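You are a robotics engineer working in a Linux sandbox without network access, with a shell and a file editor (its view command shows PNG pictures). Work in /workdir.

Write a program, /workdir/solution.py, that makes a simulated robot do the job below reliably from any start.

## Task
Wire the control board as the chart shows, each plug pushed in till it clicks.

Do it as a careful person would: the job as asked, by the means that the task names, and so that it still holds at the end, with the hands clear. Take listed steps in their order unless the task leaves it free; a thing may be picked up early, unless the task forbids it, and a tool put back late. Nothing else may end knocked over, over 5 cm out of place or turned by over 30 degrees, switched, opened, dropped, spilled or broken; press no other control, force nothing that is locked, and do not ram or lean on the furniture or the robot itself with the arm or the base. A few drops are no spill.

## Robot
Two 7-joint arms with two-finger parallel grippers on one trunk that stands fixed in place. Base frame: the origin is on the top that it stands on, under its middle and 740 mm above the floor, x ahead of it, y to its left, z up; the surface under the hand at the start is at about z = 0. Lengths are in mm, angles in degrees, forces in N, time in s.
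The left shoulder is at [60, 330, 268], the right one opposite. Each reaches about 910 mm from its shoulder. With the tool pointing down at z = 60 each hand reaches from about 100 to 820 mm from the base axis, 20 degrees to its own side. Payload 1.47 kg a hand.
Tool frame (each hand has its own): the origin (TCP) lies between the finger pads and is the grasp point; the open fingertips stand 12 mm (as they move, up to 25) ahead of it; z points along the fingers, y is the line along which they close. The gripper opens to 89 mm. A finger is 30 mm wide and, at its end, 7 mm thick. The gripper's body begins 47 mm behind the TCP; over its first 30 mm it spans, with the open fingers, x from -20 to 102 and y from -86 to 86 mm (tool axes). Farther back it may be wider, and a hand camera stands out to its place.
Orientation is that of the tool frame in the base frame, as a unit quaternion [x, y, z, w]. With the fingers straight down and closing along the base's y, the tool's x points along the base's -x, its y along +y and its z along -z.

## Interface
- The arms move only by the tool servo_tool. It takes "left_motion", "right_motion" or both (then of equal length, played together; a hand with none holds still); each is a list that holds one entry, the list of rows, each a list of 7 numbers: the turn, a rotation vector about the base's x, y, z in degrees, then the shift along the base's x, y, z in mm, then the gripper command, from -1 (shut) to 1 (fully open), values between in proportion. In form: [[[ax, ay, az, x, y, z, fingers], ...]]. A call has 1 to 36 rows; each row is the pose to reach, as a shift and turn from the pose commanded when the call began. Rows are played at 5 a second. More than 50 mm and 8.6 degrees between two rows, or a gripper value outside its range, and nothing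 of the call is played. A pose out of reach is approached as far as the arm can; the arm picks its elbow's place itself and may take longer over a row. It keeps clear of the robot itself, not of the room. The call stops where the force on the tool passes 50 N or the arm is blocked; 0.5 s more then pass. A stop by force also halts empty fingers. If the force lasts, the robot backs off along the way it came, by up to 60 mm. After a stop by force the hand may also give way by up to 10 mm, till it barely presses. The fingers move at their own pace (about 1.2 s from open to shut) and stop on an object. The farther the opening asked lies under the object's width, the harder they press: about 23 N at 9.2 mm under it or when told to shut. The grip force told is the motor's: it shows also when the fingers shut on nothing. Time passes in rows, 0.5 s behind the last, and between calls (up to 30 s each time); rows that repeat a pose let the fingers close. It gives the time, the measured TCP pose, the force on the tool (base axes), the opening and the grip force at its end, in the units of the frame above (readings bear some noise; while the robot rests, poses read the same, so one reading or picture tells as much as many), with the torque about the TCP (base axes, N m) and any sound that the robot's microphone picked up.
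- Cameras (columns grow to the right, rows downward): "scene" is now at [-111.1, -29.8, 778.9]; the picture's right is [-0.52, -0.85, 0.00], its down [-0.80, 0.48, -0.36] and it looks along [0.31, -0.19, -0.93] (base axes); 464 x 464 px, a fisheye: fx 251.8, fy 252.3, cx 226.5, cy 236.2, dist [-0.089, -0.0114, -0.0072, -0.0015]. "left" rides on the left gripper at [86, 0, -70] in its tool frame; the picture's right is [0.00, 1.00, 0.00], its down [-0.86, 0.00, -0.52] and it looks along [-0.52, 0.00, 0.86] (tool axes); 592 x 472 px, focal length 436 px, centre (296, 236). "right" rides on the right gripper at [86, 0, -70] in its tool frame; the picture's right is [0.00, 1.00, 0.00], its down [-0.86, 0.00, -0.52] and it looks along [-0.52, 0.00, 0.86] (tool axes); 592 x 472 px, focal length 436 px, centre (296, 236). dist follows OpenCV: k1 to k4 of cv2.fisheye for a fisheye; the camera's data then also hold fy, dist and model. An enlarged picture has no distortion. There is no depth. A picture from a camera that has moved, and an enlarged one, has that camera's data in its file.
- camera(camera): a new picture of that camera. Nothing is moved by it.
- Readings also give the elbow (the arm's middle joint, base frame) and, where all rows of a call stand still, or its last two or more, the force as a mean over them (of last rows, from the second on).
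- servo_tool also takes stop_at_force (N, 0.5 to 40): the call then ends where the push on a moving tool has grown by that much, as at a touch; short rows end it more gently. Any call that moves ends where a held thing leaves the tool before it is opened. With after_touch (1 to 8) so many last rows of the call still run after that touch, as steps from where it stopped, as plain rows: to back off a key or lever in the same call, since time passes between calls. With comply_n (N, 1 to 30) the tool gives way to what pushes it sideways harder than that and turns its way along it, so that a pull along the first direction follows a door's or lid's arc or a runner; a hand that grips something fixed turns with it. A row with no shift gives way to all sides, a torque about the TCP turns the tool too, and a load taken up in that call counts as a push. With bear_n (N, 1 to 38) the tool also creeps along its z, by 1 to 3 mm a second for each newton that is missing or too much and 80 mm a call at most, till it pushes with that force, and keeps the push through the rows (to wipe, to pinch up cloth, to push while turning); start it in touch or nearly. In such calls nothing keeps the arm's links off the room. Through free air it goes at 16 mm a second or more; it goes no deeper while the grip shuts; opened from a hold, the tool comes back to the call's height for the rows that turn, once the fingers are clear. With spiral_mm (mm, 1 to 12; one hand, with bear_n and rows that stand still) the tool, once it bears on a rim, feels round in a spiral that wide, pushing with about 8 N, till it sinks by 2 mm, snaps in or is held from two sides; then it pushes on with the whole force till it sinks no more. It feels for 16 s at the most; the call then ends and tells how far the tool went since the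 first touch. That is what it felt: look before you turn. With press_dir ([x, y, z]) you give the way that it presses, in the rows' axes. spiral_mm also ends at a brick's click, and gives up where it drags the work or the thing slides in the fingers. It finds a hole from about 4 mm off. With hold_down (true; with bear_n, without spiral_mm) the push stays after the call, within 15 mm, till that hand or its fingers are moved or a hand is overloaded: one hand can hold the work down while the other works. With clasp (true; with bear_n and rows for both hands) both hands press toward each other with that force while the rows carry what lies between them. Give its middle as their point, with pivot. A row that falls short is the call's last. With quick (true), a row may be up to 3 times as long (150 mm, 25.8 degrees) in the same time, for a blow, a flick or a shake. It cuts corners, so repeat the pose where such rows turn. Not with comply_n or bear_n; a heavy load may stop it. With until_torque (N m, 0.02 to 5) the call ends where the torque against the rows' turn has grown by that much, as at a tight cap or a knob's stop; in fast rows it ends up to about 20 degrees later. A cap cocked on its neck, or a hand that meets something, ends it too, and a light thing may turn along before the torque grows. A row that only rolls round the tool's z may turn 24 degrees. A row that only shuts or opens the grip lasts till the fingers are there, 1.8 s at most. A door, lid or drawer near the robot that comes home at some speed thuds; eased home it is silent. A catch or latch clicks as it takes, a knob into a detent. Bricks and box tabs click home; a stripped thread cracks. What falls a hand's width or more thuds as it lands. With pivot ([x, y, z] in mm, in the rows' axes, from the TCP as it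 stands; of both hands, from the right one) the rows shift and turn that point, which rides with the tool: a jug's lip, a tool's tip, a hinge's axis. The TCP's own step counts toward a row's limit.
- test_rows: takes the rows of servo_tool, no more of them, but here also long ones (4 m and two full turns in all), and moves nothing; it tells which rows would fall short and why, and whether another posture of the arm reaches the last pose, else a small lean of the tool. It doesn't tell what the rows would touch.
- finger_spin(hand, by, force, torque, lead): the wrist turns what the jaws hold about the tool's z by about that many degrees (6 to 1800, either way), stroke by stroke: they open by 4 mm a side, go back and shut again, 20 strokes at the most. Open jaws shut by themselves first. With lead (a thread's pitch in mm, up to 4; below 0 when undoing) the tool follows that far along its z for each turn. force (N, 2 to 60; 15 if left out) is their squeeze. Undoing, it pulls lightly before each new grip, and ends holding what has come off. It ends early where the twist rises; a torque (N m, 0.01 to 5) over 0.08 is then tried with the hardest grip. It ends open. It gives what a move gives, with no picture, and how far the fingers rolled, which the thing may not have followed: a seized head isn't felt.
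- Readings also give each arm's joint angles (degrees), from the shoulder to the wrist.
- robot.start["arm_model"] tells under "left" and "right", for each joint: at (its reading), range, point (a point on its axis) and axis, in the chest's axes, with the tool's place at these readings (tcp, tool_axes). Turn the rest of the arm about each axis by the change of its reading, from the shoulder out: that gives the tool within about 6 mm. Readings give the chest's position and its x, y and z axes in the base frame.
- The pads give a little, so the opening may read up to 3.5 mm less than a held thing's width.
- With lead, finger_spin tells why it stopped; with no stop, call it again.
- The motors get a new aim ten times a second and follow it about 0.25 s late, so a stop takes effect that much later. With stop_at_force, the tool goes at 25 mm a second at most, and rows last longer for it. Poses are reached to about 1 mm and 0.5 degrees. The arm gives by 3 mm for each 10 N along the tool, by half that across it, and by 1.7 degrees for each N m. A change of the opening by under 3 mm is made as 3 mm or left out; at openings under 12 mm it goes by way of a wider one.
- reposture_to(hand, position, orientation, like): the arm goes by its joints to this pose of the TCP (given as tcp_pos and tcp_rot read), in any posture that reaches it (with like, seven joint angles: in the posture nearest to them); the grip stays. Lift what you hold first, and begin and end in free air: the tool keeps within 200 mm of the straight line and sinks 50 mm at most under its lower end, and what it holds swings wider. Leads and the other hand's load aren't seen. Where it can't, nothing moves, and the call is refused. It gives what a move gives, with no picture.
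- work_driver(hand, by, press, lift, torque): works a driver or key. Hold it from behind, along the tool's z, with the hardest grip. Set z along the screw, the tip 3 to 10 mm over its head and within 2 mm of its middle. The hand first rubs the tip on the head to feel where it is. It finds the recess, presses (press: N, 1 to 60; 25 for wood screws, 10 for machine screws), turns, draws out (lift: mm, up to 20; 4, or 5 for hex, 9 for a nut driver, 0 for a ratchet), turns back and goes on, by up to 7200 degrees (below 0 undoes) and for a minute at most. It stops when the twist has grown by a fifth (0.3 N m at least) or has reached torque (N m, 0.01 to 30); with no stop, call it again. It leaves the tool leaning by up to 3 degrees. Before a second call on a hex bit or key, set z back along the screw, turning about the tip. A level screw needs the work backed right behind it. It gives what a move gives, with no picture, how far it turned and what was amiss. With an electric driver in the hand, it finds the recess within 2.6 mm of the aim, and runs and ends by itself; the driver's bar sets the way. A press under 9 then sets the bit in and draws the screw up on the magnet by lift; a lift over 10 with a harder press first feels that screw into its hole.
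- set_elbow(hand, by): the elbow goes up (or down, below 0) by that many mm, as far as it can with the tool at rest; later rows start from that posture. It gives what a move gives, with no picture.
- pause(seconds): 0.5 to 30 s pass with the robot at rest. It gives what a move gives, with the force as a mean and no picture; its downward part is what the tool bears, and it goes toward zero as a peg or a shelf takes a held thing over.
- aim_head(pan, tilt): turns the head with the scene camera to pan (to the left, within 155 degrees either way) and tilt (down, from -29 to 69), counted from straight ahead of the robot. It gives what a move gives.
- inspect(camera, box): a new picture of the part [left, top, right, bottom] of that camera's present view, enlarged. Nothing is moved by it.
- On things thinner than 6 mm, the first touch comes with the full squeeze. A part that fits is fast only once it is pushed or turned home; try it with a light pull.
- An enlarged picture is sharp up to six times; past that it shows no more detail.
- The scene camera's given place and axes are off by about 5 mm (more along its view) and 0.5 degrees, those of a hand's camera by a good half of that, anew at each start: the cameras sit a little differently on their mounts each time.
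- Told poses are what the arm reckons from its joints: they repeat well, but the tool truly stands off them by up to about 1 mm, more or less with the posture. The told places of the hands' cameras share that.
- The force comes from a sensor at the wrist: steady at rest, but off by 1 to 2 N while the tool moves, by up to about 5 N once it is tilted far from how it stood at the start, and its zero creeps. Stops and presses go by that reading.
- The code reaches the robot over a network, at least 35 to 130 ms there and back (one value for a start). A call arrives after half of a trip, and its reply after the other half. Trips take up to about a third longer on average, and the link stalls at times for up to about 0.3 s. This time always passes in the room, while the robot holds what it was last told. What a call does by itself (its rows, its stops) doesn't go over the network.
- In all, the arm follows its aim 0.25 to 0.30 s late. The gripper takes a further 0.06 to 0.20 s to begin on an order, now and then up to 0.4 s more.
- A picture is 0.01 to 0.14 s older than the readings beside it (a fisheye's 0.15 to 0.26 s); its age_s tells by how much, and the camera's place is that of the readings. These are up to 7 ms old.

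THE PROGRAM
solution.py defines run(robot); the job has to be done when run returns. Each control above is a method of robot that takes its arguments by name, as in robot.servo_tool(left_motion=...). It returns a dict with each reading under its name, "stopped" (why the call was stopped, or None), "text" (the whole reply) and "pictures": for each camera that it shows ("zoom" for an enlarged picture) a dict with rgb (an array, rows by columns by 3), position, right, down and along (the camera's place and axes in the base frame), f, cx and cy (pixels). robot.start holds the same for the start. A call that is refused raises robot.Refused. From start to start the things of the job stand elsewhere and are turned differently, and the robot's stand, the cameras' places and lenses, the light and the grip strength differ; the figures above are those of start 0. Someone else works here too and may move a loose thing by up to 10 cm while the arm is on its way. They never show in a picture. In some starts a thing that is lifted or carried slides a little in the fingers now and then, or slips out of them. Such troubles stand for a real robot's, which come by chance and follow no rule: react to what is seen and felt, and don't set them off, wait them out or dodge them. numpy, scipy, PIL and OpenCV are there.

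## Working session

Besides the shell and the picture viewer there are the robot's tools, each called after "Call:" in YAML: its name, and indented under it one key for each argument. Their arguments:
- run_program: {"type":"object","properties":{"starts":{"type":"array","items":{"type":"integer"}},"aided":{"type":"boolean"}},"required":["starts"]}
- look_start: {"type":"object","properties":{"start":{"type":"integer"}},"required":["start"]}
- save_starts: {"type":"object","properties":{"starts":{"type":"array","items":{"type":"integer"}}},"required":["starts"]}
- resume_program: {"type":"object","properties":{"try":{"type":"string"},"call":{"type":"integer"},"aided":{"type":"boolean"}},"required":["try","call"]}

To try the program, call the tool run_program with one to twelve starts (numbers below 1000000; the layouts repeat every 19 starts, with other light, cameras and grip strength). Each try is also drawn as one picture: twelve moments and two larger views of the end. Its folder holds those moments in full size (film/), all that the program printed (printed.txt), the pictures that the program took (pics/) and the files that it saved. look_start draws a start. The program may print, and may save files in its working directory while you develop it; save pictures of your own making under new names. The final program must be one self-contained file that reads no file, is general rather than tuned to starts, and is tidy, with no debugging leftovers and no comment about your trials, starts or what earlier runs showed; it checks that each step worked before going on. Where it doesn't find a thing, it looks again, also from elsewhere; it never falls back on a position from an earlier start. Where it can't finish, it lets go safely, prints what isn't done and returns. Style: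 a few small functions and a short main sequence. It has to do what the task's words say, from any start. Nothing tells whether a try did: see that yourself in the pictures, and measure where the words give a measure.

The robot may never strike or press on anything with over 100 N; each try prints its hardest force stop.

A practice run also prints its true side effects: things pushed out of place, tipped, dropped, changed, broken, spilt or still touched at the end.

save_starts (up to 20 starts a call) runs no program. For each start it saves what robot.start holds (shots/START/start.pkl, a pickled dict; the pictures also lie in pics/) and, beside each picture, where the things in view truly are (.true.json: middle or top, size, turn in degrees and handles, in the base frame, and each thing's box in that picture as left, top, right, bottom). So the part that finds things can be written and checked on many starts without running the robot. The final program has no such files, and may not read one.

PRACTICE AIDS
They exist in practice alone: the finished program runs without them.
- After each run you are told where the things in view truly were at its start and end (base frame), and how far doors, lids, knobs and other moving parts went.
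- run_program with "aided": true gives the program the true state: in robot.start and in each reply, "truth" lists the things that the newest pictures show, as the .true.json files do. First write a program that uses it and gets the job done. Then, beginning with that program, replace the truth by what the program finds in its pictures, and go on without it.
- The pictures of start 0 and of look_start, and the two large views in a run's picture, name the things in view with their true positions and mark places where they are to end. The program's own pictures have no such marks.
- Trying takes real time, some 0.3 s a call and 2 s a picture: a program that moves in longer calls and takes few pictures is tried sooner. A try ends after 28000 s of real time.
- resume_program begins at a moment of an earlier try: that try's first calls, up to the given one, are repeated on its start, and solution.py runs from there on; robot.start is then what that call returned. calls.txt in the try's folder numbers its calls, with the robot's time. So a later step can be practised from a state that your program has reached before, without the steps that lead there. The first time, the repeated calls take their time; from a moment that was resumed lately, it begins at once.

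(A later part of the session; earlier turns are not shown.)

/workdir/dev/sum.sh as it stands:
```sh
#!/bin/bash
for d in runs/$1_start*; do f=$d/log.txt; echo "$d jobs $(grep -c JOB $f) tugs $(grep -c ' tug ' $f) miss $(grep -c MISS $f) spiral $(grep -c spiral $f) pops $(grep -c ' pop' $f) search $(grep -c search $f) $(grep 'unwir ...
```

Call:
run_program:
  starts: [19,20,23,24,27,28,33,34]

```text
start 19: the program ran to its end; ended at 1945 s after 1259 calls; force stops 0; side effects: none; picture: runs/019_start19/film.png
truly, at the start (base frame, mm): blue network lead middle [211.0, 183.0, 4.0]; orange lamp lead middle [214.0, 129.0, 4.0]; yellow bus lead middle [221.0, 45.0, 3.0]; yellow bus lead middle [195.0, -40.0, 3.0]; yellow bus lead middle [289.0, -88.0, 3.0]; yellow bus plug middle [347.0, -18.0, 6.0], turned -84.0 degrees; yellow bus plug middle [351.0, -60.0, 6.0], turned -84.0 degrees; yellow bus lead middle [241.0, -206.0, 3.0]; yellow bus plug middle [329.0, -189.0, 6.0], turned -93.0 degrees; yellow bus plug middle [327.0, -231.0, 6.0], turned -93.0 degrees; yellow bus lead middle [265.0, -291.0, 3.0]; yellow bus plug middle [355.0, -292.0, 6.0], turned -104.0 degrees; yellow bus plug middle [344.0, -333.0, 6.0], turned -104.0 degrees; wiring chart middle [611.0, -147.0, 133.0], turned -91.0 degrees; white middle plate middle [420.0, -520.0, 15.0], turned -80.0 degrees; left roller board middle [270.0, -515.0, 5.0], turned -90.0 degrees
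truly, at the end (base frame, mm): blue network lead middle [236.0, 167.0, 5.0]; blue network plug middle [346.0, 171.0, 6.0], turned 118.0 degrees; blue network plug middle [261.0, 267.0, 7.0], turned 137.0 degrees; orange lamp lead middle [286.0, 110.0, 12.0]; orange lamp plug middle [354.0, 156.0, 6.0], turned -81.0 degrees; orange lamp plug middle [389.0, 95.0, 27.0], turned -91.0 degrees; yellow bus lead middle [302.0, 37.0, 15.0]; yellow bus plug middle [388.0, 58.0, 27.0], turned -90.0 degrees; yellow bus plug middle [388.0, 16.0, 27.0], turned -90.0 degrees; yellow bus lead middle [304.0, -75.0, 17.0]; yellow bus plug middle [388.0, -20.0, 27.0], turned -90.0 degrees; yellow bus plug middle [388.0, -130.0, 27.0], turned -90.0 degrees; yellow bus lead middle [313.0, -132.0, 15.0]; yellow bus plug middle [388.0, -57.0, 27.0], turned -89.0 degrees; yellow bus plug middle [388.0, -166.0, 27.0], turned -90.0 degrees; yellow bus lead middle [304.0, -148.0, 15.0]
1259 unwired [(0, 2), (1, 3)]
real 1339 cpu 205

start 20: the program ran to its end; ended at 1325 s after 896 calls; force stops 0; side effects: none; picture: runs/019_start20/film.png
truly, at the start (base frame, mm): blue network lead middle [253.0, 290.0, 3.0]; blue network plug middle [336.0, 330.0, 6.0], turned -78.0 degrees; blue network plug middle [345.0, 289.0, 6.0], turned -78.0 degrees; orange lamp lead middle [171.0, 131.0, 3.0]; yellow bus lead middle [261.0, 121.0, 5.0]; yellow bus plug middle [346.0, 146.0, 6.0], turned -85.0 degrees; yellow bus plug middle [349.0, 104.0, 6.0], turned -85.0 degrees; yellow bus lead middle [263.0, -10.0, 3.0]; yellow bus plug middle [346.0, 22.0, 6.0], turned -80.0 degrees; yellow bus plug middle [353.0, -19.0, 6.0], turned -80.0 degrees; yellow bus lead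 middle [190.0, -84.0, 3.0]; yellow bus lead middle [238.0, -163.0, 3.0]; yellow bus plug middle [325.0, -143.0, 6.0], turned -90.0 degrees; yellow bus plug middle [325.0, -185.0, 6.0], turned -90.0 degrees; yellow bus lead middle [214.0, -238.0, 3.0]; wiring chart middle [609.0, 83.0, 133.0], turned -92.0 degrees
truly, at the end (base frame, mm): blue network lead middle [303.0, 235.0, 16.0]; blue network plug middle [390.0, 182.0, 27.0], turned -90.0 degrees; orange lamp lead middle [313.0, 181.0, 17.0]; orange lamp plug middle [389.0, 145.0, 27.0], turned -90.0 degrees; orange lamp plug middle [389.0, 231.0, 27.0], turned -90.0 degrees; yellow bus lead middle [311.0, 117.0, 18.0]; yellow bus plug middle [388.0, 108.0, 27.0], turned -90.0 degrees; yellow bus plug middle [388.0, 66.0, 27.0], turned -91.0 degrees; yellow bus lead middle [303.0, -24.0, 18.0]; yellow bus plug middle [388.0, 30.0, 27.0], turned -90.0 degrees; yellow bus plug middle [388.0, -80.0, 27.0], turned -90.0 degrees; yellow bus lead middle [304.0, -62.0, 15.0]; yellow bus plug middle [388.0, -8.0, 28.0], turned -89.0 degrees; yellow bus plug middle [388.0, -116.0, 27.0], turned -90.0 degrees; yellow bus lead middle [304.0, -98.0, 16.0]; yellow bus plug middle [388.0, -43.0, 27.0], turned -89.0 degrees
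 896 unwired []
real 937 cpu 116

start 23: the program ran to its end; ended at 1434 s after 963 calls; force stops 0; side effects: none; picture: runs/019_start23/film.png
truly, at the start (base frame, mm): blue network plug middle [383.0, 381.0, 6.0], turned -89.0 degrees; blue network plug middle [384.0, 339.0, 6.0], turned -89.0 degrees; orange lamp lead middle [308.0, 230.0, 4.0]; orange lamp plug middle [399.0, 243.0, 6.0], turned -94.0 degrees; orange lamp plug middle [392.0, 213.0, 6.0], turned -87.0 degrees; yellow bus lead middle [281.0, 175.0, 5.0]; yellow bus lead middle [285.0, 13.0, 3.0]; yellow bus plug middle [374.0, 36.0, 6.0], turned -58.0 degrees; yellow bus lead middle [276.0, -29.0, 9.0]; yellow bus lead middle [206.0, -56.0, 4.0]; yellow bus lead middle [232.0, -184.0, 3.0]; yellow bus plug middle [320.0, -167.0, 6.0], turned -92.0 degrees; yellow bus plug middle [319.0, -209.0, 6.0], turned -92.0 degrees; wiring chart middle [669.0, 66.0, 133.0], turned -88.0 degrees; red roller middle [345.0, -368.0, 18.0], turned -90.0 degrees; red roller middle [297.0, -368.0, 18.0], turned -90.0 degrees
truly, at the end (base frame, mm): blue network lead middle [353.0, 286.0, 16.0]; blue network plug middle [440.0, 232.0, 27.0], turned -90.0 degrees; orange lamp lead middle [354.0, 238.0, 14.0]; orange lamp plug middle [439.0, 195.0, 27.0], turned -90.0 degrees; yellow bus lead middle [352.0, 137.0, 15.0]; yellow bus plug middle [438.0, 158.0, 27.0], turned -90.0 degrees; yellow bus plug middle [438.0, 116.0, 27.0], turned -90.0 degrees; yellow bus lead middle [354.0, 28.0, 17.0]; yellow bus plug middle [438.0, 80.0, 27.0], turned -90.0 degrees; yellow bus plug middle [438.0, -30.0, 27.0], turned -90.0 degrees; yellow bus lead middle [357.0, -8.0, 19.0];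 yellow bus plug middle [438.0, 43.0, 27.0], turned -90.0 degrees; yellow bus plug middle [438.0, -66.0, 27.0], turned -90.0 degrees; yellow bus lead middle [354.0, -48.0, 14.0]; yellow bus plug middle [438.0, 7.0, 27.0], turned -90.0 degrees; yellow bus plug middle [438.0, -103.0, 27.0], turned -90.0 degrees
 963 unwired []
real 976 cpu 136

start 24: the program ran to its end; ended at 1149 s after 824 calls; force stops 0; side effects: none; picture: runs/019_start24/film.png
truly, at the start (base frame, mm): blue network lead middle [299.0, 275.0, 3.0]; blue network plug middle [391.0, 280.0, 6.0], turned -100.0 degrees; blue network plug middle [384.0, 239.0, 6.0], turned -100.0 degrees; orange lamp lead middle [263.0, 157.0, 3.0]; orange lamp plug middle [353.0, 152.0, 6.0], turned -106.0 degrees; orange lamp plug middle [341.0, 112.0, 6.0], turned -106.0 degrees; yellow bus lead middle [262.0, 25.0, 3.0]; yellow bus plug middle [342.0, 66.0, 6.0], turned -76.0 degrees; yellow bus plug middle [352.0, 25.0, 6.0], turned -76.0 degrees; yellow bus lead middle [307.0, -45.0, 5.0]; yellow bus plug middle [394.0, -13.0, 6.0], turned -82.0 degrees; yellow bus plug middle [393.0, -56.0, 6.0], turned -83.0 degrees; yellow bus lead middle [247.0, -93.0, 4.0]; yellow bus plug middle [333.0, -105.0, 7.0], turned -117.0 degrees; yellow bus plug middle [322.0, -146.0, 6.0], turned -110.0 degrees; yellow bus lead middle [319.0, -186.0, 3.0]
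truly, at the end (base frame, mm): blue network lead middle [353.0, 185.0, 17.0]; blue network plug middle [440.0, 132.0, 27.0], turned -90.0 degrees; orange lamp lead middle [353.0, 138.0, 15.0]; orange lamp plug middle [439.0, 181.0, 27.0], turned -90.0 degrees; orange lamp plug middle [439.0, 95.0, 27.0], turned -90.0 degrees; yellow bus lead middle [352.0, 37.0, 15.0]; yellow bus plug middle [438.0, 58.0, 27.0], turned -90.0 degrees; yellow bus plug middle [438.0, 16.0, 27.0], turned -90.0 degrees; yellow bus lead middle [355.0, -78.0, 20.0]; yellow bus plug middle [438.0, -20.0, 28.0], turned -89.0 degrees; yellow bus plug middle [438.0, -130.0, 27.0], turned -91.0 degrees; yellow bus lead middle [362.0, -126.0, 15.0]; yellow bus plug middle [438.0, -57.0, 27.0], turned -89.0 degrees; yellow bus plug middle [438.0, -166.0, 27.0], turned -90.0 degrees; yellow bus lead middle [355.0, -156.0, 15.0]; yellow bus plug middle [438.0, -93.0, 27.0], turned -90.0 degrees
 824 unwired []
real 788 cpu 107

start 27: the program ran to its end; ended at 1078 s after 774 calls; force stops 0; side effects: none; picture: runs/019_start27/film.png
truly, at the start (base frame, mm): blue network lead middle [207.0, 234.0, 3.0]; orange lamp lead middle [188.0, 171.0, 4.0]; yellow bus lead middle [247.0, 111.0, 3.0]; yellow bus plug middle [333.0, 136.0, 6.0], turned -88.0 degrees; yellow bus plug middle [335.0, 94.0, 6.0], turned -88.0 degrees; yellow bus lead middle [230.0, 10.0, 3.0]; yellow bus lead middle [236.0, -93.0, 3.0]; yellow bus lead middle [178.0, -180.0, 3.0]; yellow bus lead middle [209.0, -314.0, 3.0]; wiring chart middle [615.0, 39.0, 133.0], turned -93.0 degrees; white middle plate middle [420.0, -470.0, 15.0], turned -80.0 degrees
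truly, at the end (base frame, mm): blue network lead middle [303.0, 236.0, 17.0]; blue network plug middle [390.0, 182.0, 27.0], turned -90.0 degrees; orange lamp lead middle [303.0, 188.0, 14.0]; orange lamp plug middle [389.0, 231.0, 27.0], turned -90.0 degrees; orange lamp plug middle [389.0, 145.0, 27.0], turned -90.0 degrees; yellow bus lead middle [302.0, 87.0, 15.0]; yellow bus plug middle [388.0, 108.0, 27.0], turned -90.0 degrees; yellow bus plug middle [388.0, 66.0, 27.0], turned -90.0 degrees; yellow bus lead middle [303.0, -26.0, 18.0]; yellow bus plug middle [388.0, 30.0, 27.0], turned -90.0 degrees; yellow bus plug middle [388.0, -80.0, 27.0], turned -90.0 degrees; yellow bus lead middle [304.0, -62.0, 14.0]; yellow bus plug middle [388.0, -7.0, 27.0], turned -90.0 degrees; yellow bus plug middle [388.0, -116.0, 27.0], turned -90.0 degrees; yellow bus lead middle [304.0, -98.0, 16.0]; yellow bus plug middle [388.0, -43.0, 27.0], turned -89.0 degrees
 774 unwired []
real 744 cpu 95

start 28: the program ran to its end; ended at 1163 s after 804 calls; force stops 0; side effects: none; picture: runs/019_start28/film.png
truly, at the start (base frame, mm): blue network lead middle [211.0, 333.0, 3.0]; orange lamp lead middle [266.0, 189.0, 3.0]; orange lamp plug middle [356.0, 195.0, 6.0], turned -100.0 degrees; orange lamp plug middle [350.0, 154.0, 6.0], turned -100.0 degrees; yellow bus lead middle [194.0, 99.0, 3.0]; yellow bus lead middle [226.0, 1.0, 3.0]; yellow bus plug middle [309.0, 34.0, 6.0], turned -82.0 degrees; yellow bus plug middle [315.0, -8.0, 6.0], turned -82.0 degrees; yellow bus lead middle [195.0, -87.0, 3.0]; yellow bus lead middle [266.0, -133.0, 3.0]; yellow bus plug middle [355.0, -111.0, 6.0], turned -96.0 degrees; yellow bus plug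 middle [351.0, -152.0, 6.0], turned -96.0 degrees; yellow bus lead middle [253.0, -217.0, 3.0]; yellow bus plug middle [341.0, -200.0, 6.0], turned -92.0 degrees; yellow bus plug middle [339.0, -242.0, 6.0], turned -92.0 degrees; wiring chart middle [611.0, 6.0, 133.0], turned -87.0 degrees
truly, at the end (base frame, mm): blue network lead middle [303.0, 235.0, 16.0]; blue network plug middle [390.0, 182.0, 27.0], turned -90.0 degrees; orange lamp lead middle [303.0, 188.0, 15.0]; orange lamp plug middle [389.0, 231.0, 27.0], turned -90.0 degrees; orange lamp plug middle [389.0, 145.0, 27.0], turned -90.0 degrees; yellow bus lead middle [302.0, 87.0, 15.0]; yellow bus plug middle [388.0, 108.0, 27.0], turned -90.0 degrees; yellow bus plug middle [388.0, 66.0, 27.0], turned -90.0 degrees; yellow bus lead middle [303.0, -26.0, 18.0]; yellow bus plug middle [388.0, 30.0, 27.0], turned -90.0 degrees; yellow bus plug middle [388.0, -80.0, 27.0], turned -90.0 degrees; yellow bus lead middle [304.0, -61.0, 14.0]; yellow bus plug middle [388.0, -7.0, 27.0], turned -90.0 degrees; yellow bus plug middle [388.0, -116.0, 27.0], turned -90.0 degrees; yellow bus lead middle [304.0, -104.0, 16.0]; yellow bus plug middle [388.0, -43.0, 27.0], turned -90.0 degrees
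 804 unwired []
real 769 cpu 101

start 33: the program ran to its end; ended at 1377 s after 930 calls; force stops 0; side effects: none; picture: runs/019_start33/film.png
truly, at the start (base frame, mm): blue network lead middle [242.0, 242.0, 3.0]; orange lamp lead middle [234.0, 158.0, 3.0]; yellow bus lead middle [258.0, 85.0, 3.0]; yellow bus lead middle [257.0, -41.0, 5.0]; yellow bus lead middle [258.0, -72.0, 23.0]; yellow bus lead middle [180.0, -141.0, 3.0]; yellow bus lead middle [205.0, -292.0, 3.0]; wiring chart middle [625.0, 82.0, 133.0], turned -89.0 degrees; red roller middle [295.0, -418.0, 18.0], turned -90.0 degrees; white middle plate middle [420.0, -470.0, 15.0], turned -80.0 degrees; red roller middle [247.0, -418.0, 18.0], turned -90.0 degrees; red roller middle [295.0, -466.0, 18.0], turned -90.0 degrees
truly, at the end (base frame, mm): blue network lead middle [303.0, 236.0, 17.0]; blue network plug middle [390.0, 182.0, 27.0], turned -90.0 degrees; orange lamp lead middle [302.0, 188.0, 15.0]; orange lamp plug middle [389.0, 231.0, 27.0], turned -90.0 degrees; orange lamp plug middle [389.0, 145.0, 27.0], turned -90.0 degrees; yellow bus lead middle [302.0, 87.0, 15.0]; yellow bus plug middle [388.0, 108.0, 27.0], turned -90.0 degrees; yellow bus plug middle [388.0, 66.0, 27.0], turned -90.0 degrees; yellow bus lead middle [303.0, -24.0, 18.0]; yellow bus plug middle [388.0, 30.0, 27.0], turned -90.0 degrees; yellow bus plug middle [388.0, -80.0, 27.0], turned -90.0 degrees; yellow bus lead middle [304.0, -61.0, 14.0]; yellow bus plug middle [388.0, -7.0, 27.0], turned -90.0 degrees; yellow bus plug middle [388.0, -116.0, 27.0], turned -90.0 degrees; yellow bus lead middle [304.0, -98.0, 16.0]; yellow bus plug middle [388.0, -43.0, 27.0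], turned -90.0 degrees
 930 unwired []
real 928 cpu 125

start 34: the program ran to its end; ended at 1439 s after 958 calls; force stops 0; side effects: none; picture: runs/019_start34/film.png
truly, at the start (base frame, mm): blue network lead middle [227.0, 293.0, 3.0]; blue network plug middle [318.0, 303.0, 6.0], turned -97.0 degrees; blue network plug middle [313.0, 261.0, 6.0], turned -97.0 degrees; orange lamp lead middle [190.0, 160.0, 3.0]; yellow bus lead middle [197.0, 84.0, 4.0]; yellow bus lead middle [194.0, 34.0, 4.0]; yellow bus lead middle [177.0, -55.0, 3.0]; yellow bus lead middle [183.0, -182.0, 3.0]; yellow bus lead middle [272.0, -203.0, 3.0]; yellow bus plug middle [359.0, -171.0, 6.0], turned -93.0 degrees; yellow bus plug middle [357.0, -213.0, 6.0], turned -93.0 degrees; wiring chart middle [620.0, 39.0, 133.0], turned -92.0 degrees; red roller middle [295.0, -418.0, 18.0], turned -90.0 degrees; white middle plate middle [420.0, -470.0, 15.0], turned -80.0 degrees; red roller middle [247.0, -418.0, 18.0], turned -90.0 degrees; red roller middle [295.0, -466.0, 18.0], turned -90.0 degrees
truly, at the end (base frame, mm): blue network lead middle [303.0, 236.0, 16.0]; blue network plug middle [390.0, 182.0, 27.0], turned -90.0 degrees; orange lamp lead middle [303.0, 188.0, 14.0]; orange lamp plug middle [389.0, 231.0, 27.0], turned -90.0 degrees; orange lamp plug middle [389.0, 145.0, 27.0], turned -90.0 degrees; yellow bus lead middle [309.0, 73.0, 15.0]; yellow bus plug middle [388.0, 66.0, 27.0], turned -90.0 degrees; yellow bus plug middle [388.0, 108.0, 27.0], turned -90.0 degrees; yellow bus lead middle [303.0, -25.0, 17.0]; yellow bus plug middle [388.0, 30.0, 27.0], turned -90.0 degrees; yellow bus plug middle [388.0, -79.0,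 27.0], turned -92.0 degrees; yellow bus lead middle [304.0, -62.0, 14.0]; yellow bus plug middle [388.0, -7.0, 27.0], turned -90.0 degrees; yellow bus plug middle [388.0, -116.0, 27.0], turned -90.0 degrees; yellow bus lead middle [304.0, -97.0, 16.0]; yellow bus plug middle [388.0, -43.0, 27.0], turned -90.0 degrees
 958 unwired []
real 965 cpu 128
```

```bash
cd /workdir; dev/sum.sh 019; grep -E "JOB|SETB|!!|slide" runs/019_start19/log.txt | cut -c1-130 | sed 's/, 6.0,/,/; s/, -*0.0, -*0.0\]/]/; s/servo_tool \[\] stopped in//' | awk '{printf "%s\n",$0}' | head -70; python3 dev/sv.py runs/019_start19 7 "(100,440,-130,400)" 0.48
```

```text
runs/019_start19 jobs 48 tugs 15 miss 1 spiral 1 pops 0 search 4 1259 unwired [(0, 2), (1, 3)] real 1339 cpu 205
       282 SETBACK a cable drew tight
       305 SETBACK the fingers did not shut on it
       600 SETBACK the fingers did not shut on it
       636 SETBACK the fingers met something
       694 SETBACK the fingers did not shut on it
      1187 SETBACK the fingers did not shut on it
runs/019_start20 jobs 30 tugs 1 miss 1 spiral 1 pops 0 search 0  896 unwired [] real 937 cpu 116
runs/019_start23 jobs 34 tugs 4 miss 0 spiral 0 pops 0 search 0  963 unwired [] real 976 cpu 136
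runs/019_start24 jobs 27 tugs 1 miss 1 spiral 1 pops 0 search 0  824 unwired [] real 788 cpu 107
runs/019_start27 jobs 24 tugs 0 miss 2 spiral 2 pops 0 search 0  774 unwired [] real 744 cpu 95
runs/019_start28 jobs 26 tugs 0 miss 0 spiral 0 pops 0 search 0  804 unwired [] real 769 cpu 101
runs/019_start33 jobs 32 tugs 2 miss 0 spiral 0 pops 0 search 0  930 unwired [] real 928 cpu 125
runs/019_start34 jobs 33 tugs 3 miss 1 spiral 1 pops 0 search 0  958 unwired [] real 965 cpu 128
  47 JOB yellow[329.3, -188.7, -4.2]/0.98 -> 8 [ 341.2 -203.3    6. ] cost 0.0 back 7
  71 JOB blue[286.3, 234.0, 22.5]/1.00 -> 0 [321.2 296.7   6. ] cost 0.0 back 7
  95 JOB blue[329.6, 193.9, -9.4]/1.00 -> 2 [321.2 256.7   6. ] cost 0.0 back 7
 119 JOB yellow[310.7, 58.4, -4.0]/0.99 -> 4 [341.2 112.7   6. ] cost 0.0 back 7
 143 JOB yellow[311.7, 18.2, -28.4]/0.99 -> 5 [341.2  72.7   6. ] cost 0.0 back 7
 167 JOB orange[308.8, 186.9, -27.6]/1.00 -> 1 [321.2 204.7   6. ] cost 0.0 back 7
 191 JOB yellow[347.6, -18.2, 5.1]/0.99 -> 6 [341.2  20.7   6. ] cost 0.0 back 7
 215 JOB yellow[356.4, -57.4, -21.2]/0.99 -> 9 [341.2 -19.3   6. ] cost 0.0 back 7
 239 JOB orange[290.3, 124.8, -35.3]/0.91 -> 3 [321.2 164.7   6. ] cost 5.0 back 7
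      !! 248  row 14 (left hand): the force on the tool changed by as much as was asked; the commanded  No
 251   slide 32
      !! 256  row 8 (left hand): the force on the tool changed by as much as was asked; the commanded p No
 265 JOB yellow[282.2, -47.0, 10.3]/0.88 -> 10 [ 301.2 -131.3    6. ] cost 6.1 back 13
      !! 274  row 14 (right hand): the force on the tool changed by as much as was asked; the commanded No
 277   slide 31
      !! 279  row 4 (right hand): the force on the tool changed by as much as was asked; the commanded  No
      !! 282  row 1 (right hand): the force on the tool changed by as much as was asked; the commanded  No
 282 SETBACK a cable drew tight
 291 JOB yellow[327.2, -66.6, -15.0]/0.73 -> 10 [ 341.2 -131.3    6. ] cost 0.0 back 7
 305 SETBACK the fingers did not shut on it
 314 JOB yellow[258.0, -9.9, 4.7]/0.98 -> 6 [281.2  20.7   6. ] cost 1.0 back 10
 325   slide 15
 339 JOB yellow[253.8, -48.3, -3.8]/0.86 -> 9 [281.2 -19.3   6. ] cost 5.0 back 7
      !! 348  row 14 (right hand): the force on the tool changed by as much as was asked; the commanded No
 351   slide 28
      !! 356  row 8 (right hand): the force on the tool changed by as much as was asked; the commanded  No
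 365 JOB yellow[289.2, -67.8, -40.1]/0.98 -> 10 [ 321.2 -131.3    6. ] cost 0.0 back 7
 389 JOB yellow[265.0, 11.5, 40.2]/0.99 -> 6 [281.2  20.7   6. ] cost 0.0 back 7
 413 JOB yellow[297.9, -32.8, 12.4]/0.98 -> 9 [281.2 -19.3   6. ] cost 5.3 back 10
      !! 429  row 8 (right hand): the force on the tool changed by as much as was asked; the commanded  No
 438 JOB yellow[310.6, -4.1, -20.3]/0.99 -> 7 [281.2 -91.3   6. ] cost 30.0 back 7
      !! 447  row 8 (right hand): the force on the tool changed by as much as was asked; the commanded  No
 456 JOB yellow[328.7, 4.7, -26.9]/1.00 -> 7 [341.2 -91.3   6. ] cost 0.0 back 7
 480 JOB yellow[299.8, -82.4, 36.9]/0.90 -> 7 [301.2 -91.3   6. ] cost 6.0 back 10
      !! 489  row 14 (right hand): the force on the tool changed by as much as was asked; the commanded No
      !! 496  row 8 (right hand): the force on the tool changed by as much as was asked; the commanded  No
 509 JOB yellow[304.7, -91.4, -2.5]/1.00 -> 7 None cost 16.1 back 13
 540 JOB yellow[232.0, -73.5, -4.9]/1.00 -> 7 [341.2 -91.3   6. ] cost 16.1 back 13
      !! 549  row 1 (right hand): the force on the tool changed by as much as was asked; the commanded  No
 575 JOB yellow[264.7, -116.9, 18.2]/1.00 -> 7 None cost 26.4 back 15
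      !! 578  row 14 (right hand): the force on the tool changed by as much as was asked; the commanded No
      !! 585  row 1 (right hand): the force on the tool changed by as much as was asked; the commanded  No
 594 JOB yellow[346.3, -166.0, -14.6]/0.95 -> 8 [ 321.2 -203.3    6. ] cost 30.0 back 7
      !! 597  row 14 (right hand): the force on the tool changed by as much as was asked; the commanded No
 600 SETBACK the fingers did not shut on it
 609 JOB yellow[353.9, -176.4, -27.4]/0.99 -> 8 [ 321.2 -203.3    6. ] cost 0.0 back 7
      !! 624  row 7 (right hand): the force on the tool changed by as much as was asked; the commanded  No
 633 JOB yellow[299.7, -203.5, 51.9]/0.93 -> 7 None cost 16.9 back 15
      !! 636  row 14 (right hand): the force on the tool changed by as much as was asked; the commanded No
 636 SETBACK the fingers met something
 644 JOB yellow[289.3, -203.7, -135.0]/0.87 -> 8 [ 281.2 -203.3    6. ] cost 42.0 back 7
      !! 647  row 14 (right hand): the force on the tool changed by as much as was asked; the commanded No
 663 JOB yellow[292.2, -304.3, -16.0]/0.99 -> 11 [ 281.2 -243.3    6. ] cost 5.0 back 7
      !! 672  row 14 (right hand): the force on the tool changed by as much as was asked; the commanded No
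      !! 679  row 8 (right hand): the force on the tool changed by as much as was asked; the commanded  No
 688 JOB yellow[302.1, -187.1, -25.2]/0.91 -> 7 None cost 35.5 back 7
      !! 691  row 14 (right hand): the force on the tool changed by as much as was asked; the commanded No
 694 SETBACK the fingers did not shut on it
 703 JOB yellow[301.9, -176.3, -11.4]/0.98 -> 7 None cost 0.0 back 7
 734 JOB yellow[325.0, -199.0, -72.2]/0.99 -> 10 None cost 0.0 back 7
 767 JOB yellow[325.3, -231.4, -5.2]/0.99 -> 8 None cost 30.0 back 7
 785 JOB yellow[332.5, -223.7, -24.5]/0.99 -> 8 None cost 0.0 back 7
 817 JOB yellow[319.0, -235.4, -55.9]/0.99 -> 11 None cost 0.0 back 7
 852 JOB yellow[355.3, -292.6, -16.5]/0.99 -> 12 None cost 0.0 back 7
 885 JOB yellow[348.0, -331.4, -31.5]/0.99 -> 13 None cost 0.0 back 7
 919 JOB yellow[283.9, -21.1, 18.5]/0.99 -> 9 None cost 0.0 back 7
 952 JOB yellow[284.9, 12.9, 70.6]/0.99 -> 6 None cost 0.0 back 7
      !! 986  row 6 (right hand): the force on the tool changed by as much as was asked; the commanded  No
      !! 987  row 2 (right hand): the force on the tool changed by as much as was asked; the commanded  No
 995 JOB yellow[336.0, 74.3, -2.5]/0.99 -> 5 None cost 0.0 back 7
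```

View /workdir/dev/v.png

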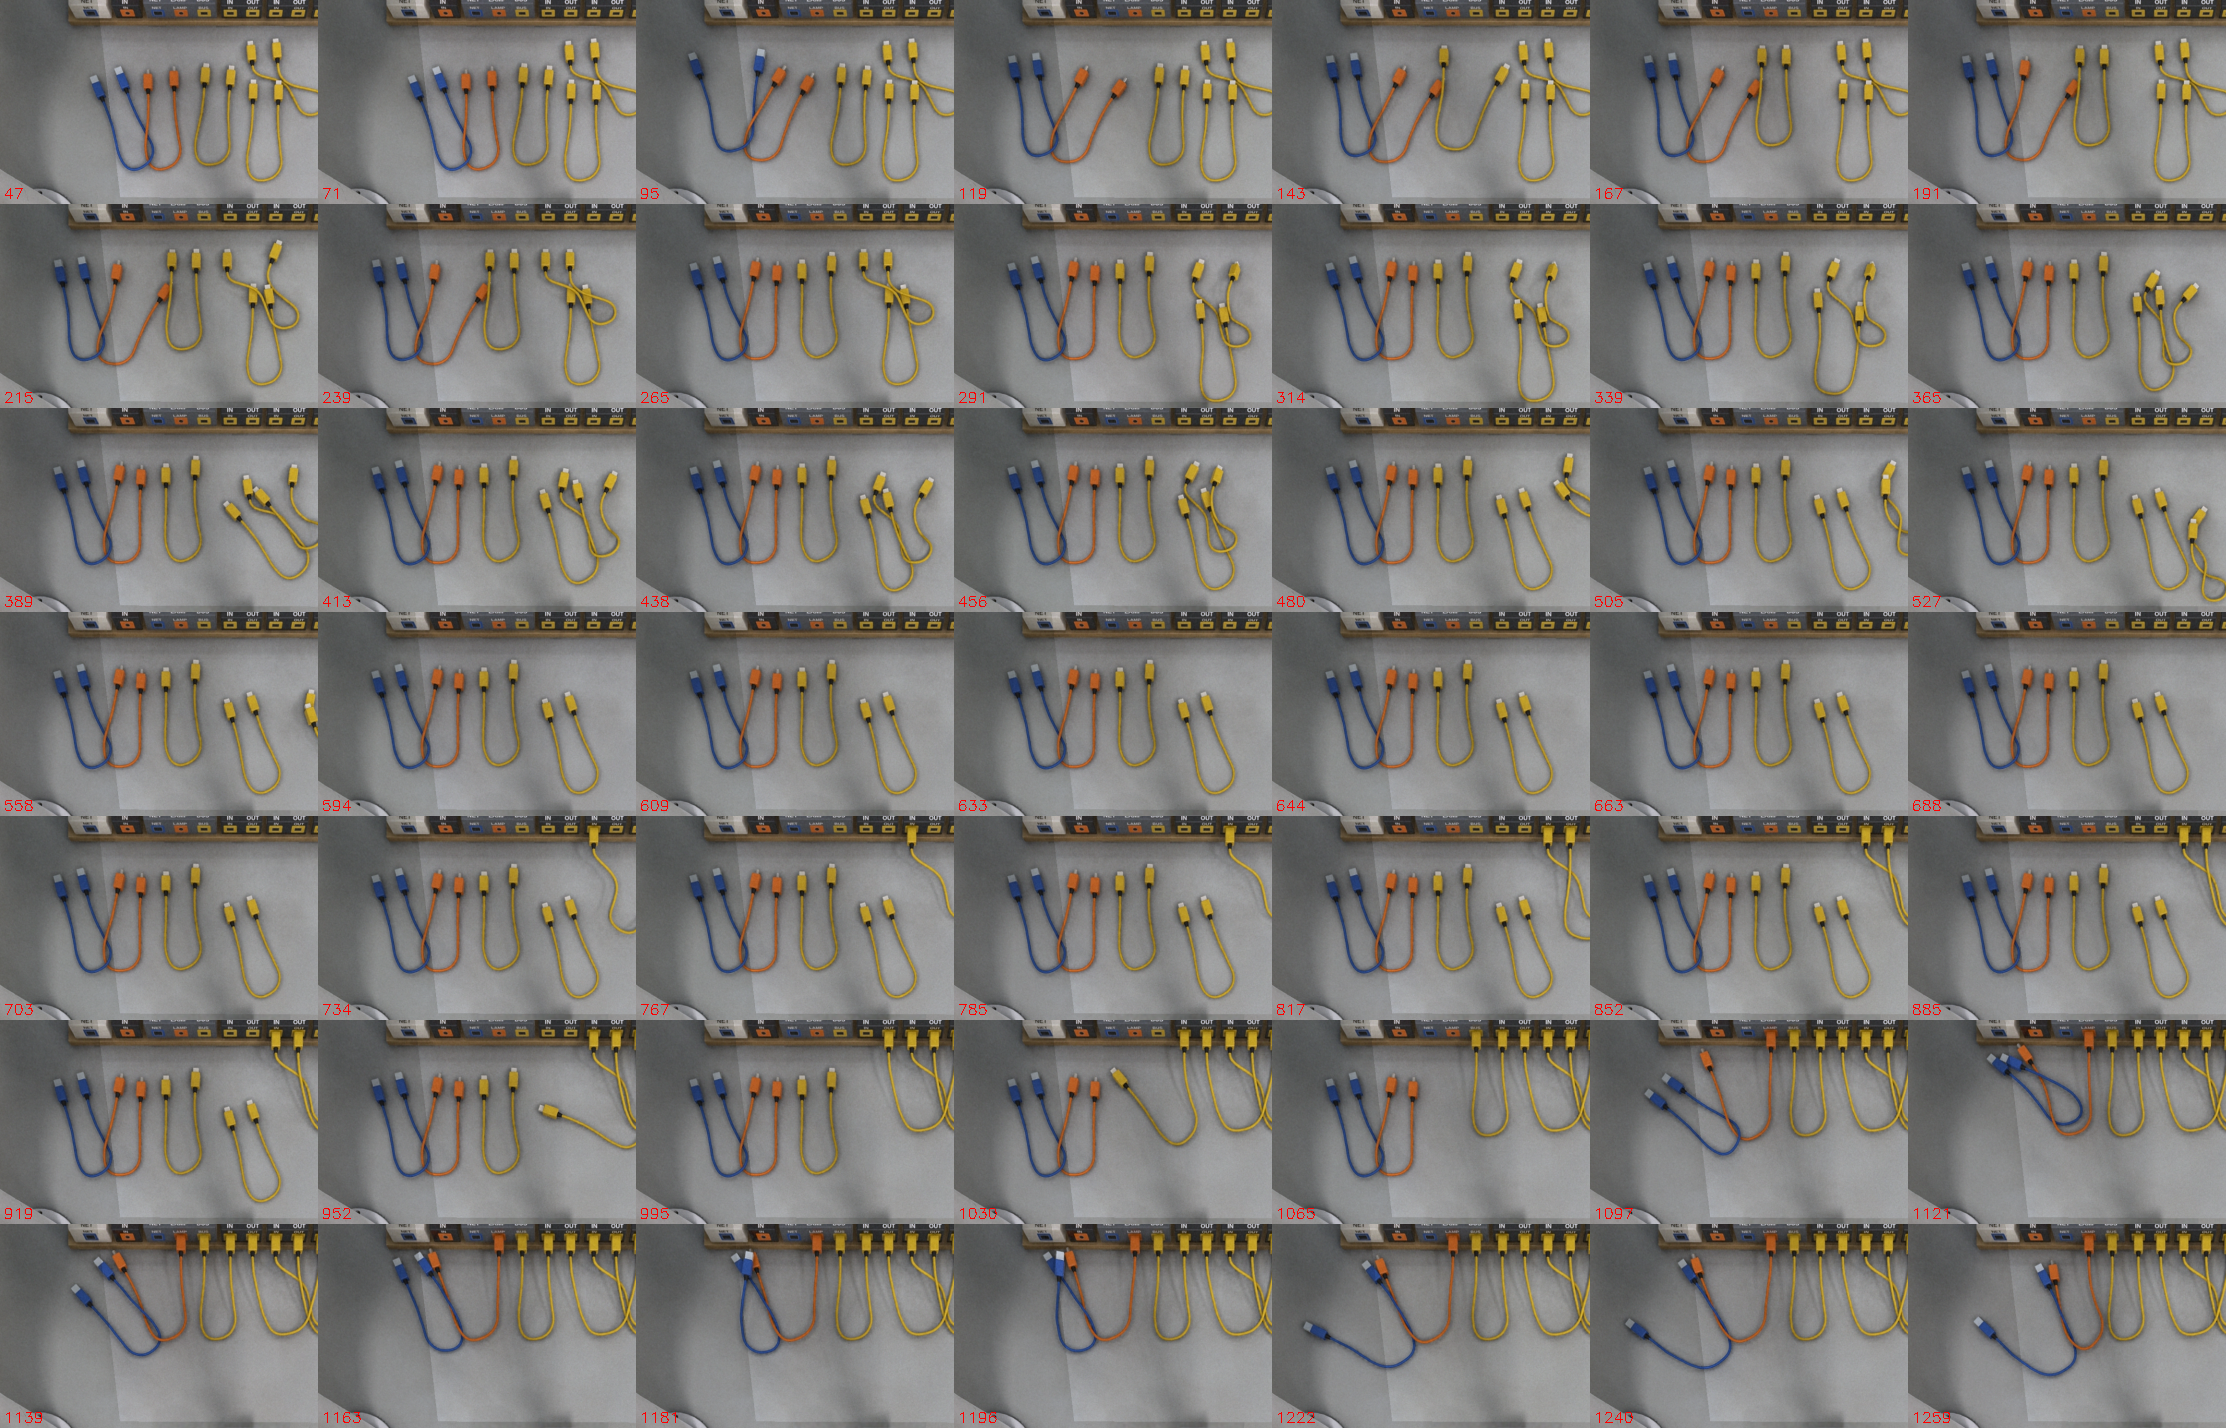

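```bash
cd /workdir; python3 dev/sv.py runs/019_start19 6 "(80,420,-350,50)" 0.72 456 480 505 527 558 594 609 633 644 663 688 703 734 767 785 817 852 885; grep " tug " runs/019_start19/log.txt | cut -c1-220 | head -9
```

```text
 438   tug (6.1, 6.1, yellow[327.4, 8.4, 6.0, -25.5, 0.0, 0.0]/1.00, Tug(grip=array([265.9, -64.3,   2.6]), yaw=-5.091585029502791, shift=array([17.2, 24.5,  0. ]), twist=0, aloft=True))
 509   tug (16.2, 9.2, yellow[231.8, -72.6, 6.0, -8.9, 0.0, 0.0]/1.00, Tug(grip=array([ 231.5, -137.1,    2. ]), yaw=70.9019443018051, shift=array([-75.6,  26.2,   0. ]), twist=0, aloft=False))
 540   tug (15.1, 15.1, yellow[271.5, -125.5, 6.0, 7.7, 0.0, 0.0]/1.00, Tug(grip=array([ 154.6, -116.9,    2. ]), yaw=64.90509421124105, shift=array([ 45.8, -65.6,   0. ]), twist=0, aloft=False))
 575   tug (27.5, 27.1, yellow[276.4, -136.2, 6.0, 54.2, 0.0, 0.0]/1.00, Tug(grip=array([ 215.8, -143.8,    2. ]), yaw=49.37300077600637, shift=array([ 60.7, -52.1,   0. ]), twist=0, aloft=False))
 594   tug (7.0, 5.9, yellow[301.3, -120.0, 6.0, -5.0, 0.0, 0.0]/1.00, Tug(grip=array([ 292.9, -188.7,    2. ]), yaw=47.199004902302676, shift=array([-40.4,  37.4,   0. ]), twist=10.0, aloft=True))
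 633   tug (24.5, 23.2, yellow[260.2, -108.9, 6.0, 43.8, 0.0, 0.0]/1.00, Tug(grip=array([ 250.1, -258.6,    2. ]), yaw=-5.28307136364289, shift=array([-46. ,  99.9,   0. ]), twist=0, aloft=False))
 644   tug (19.9, 7.9, yellow[239.7, -236.8, 6.0, -141.7, 0.0, 0.0]/1.00, Tug(grip=array([ 293.3, -246.4,    2. ]), yaw=5.696592916732797, shift=array([-65. , -46.7,   0. ]), twist=-10.0, aloft=True))
 688   tug (13.4, 12.9, yellow[283.8, -145.6, 6.0, 4.8, 0.0, 0.0]/1.00, Tug(grip=array([ 263. , -183.3,    2.7]), yaw=36.7825188020027, shift=array([-18.,  24.,   0.]), twist=30.0, aloft=True))
 767   tug (3.4, 3.1, yellow[336.0, -214.1, 6.0, -14.0, 0.0, 0.0]/1.00, Tug(grip=array([ 240.9, -212.8,    2. ]), yaw=-25.75126022084743, shift=array([13., 27.,  0.]), twist=0, aloft=False))
```

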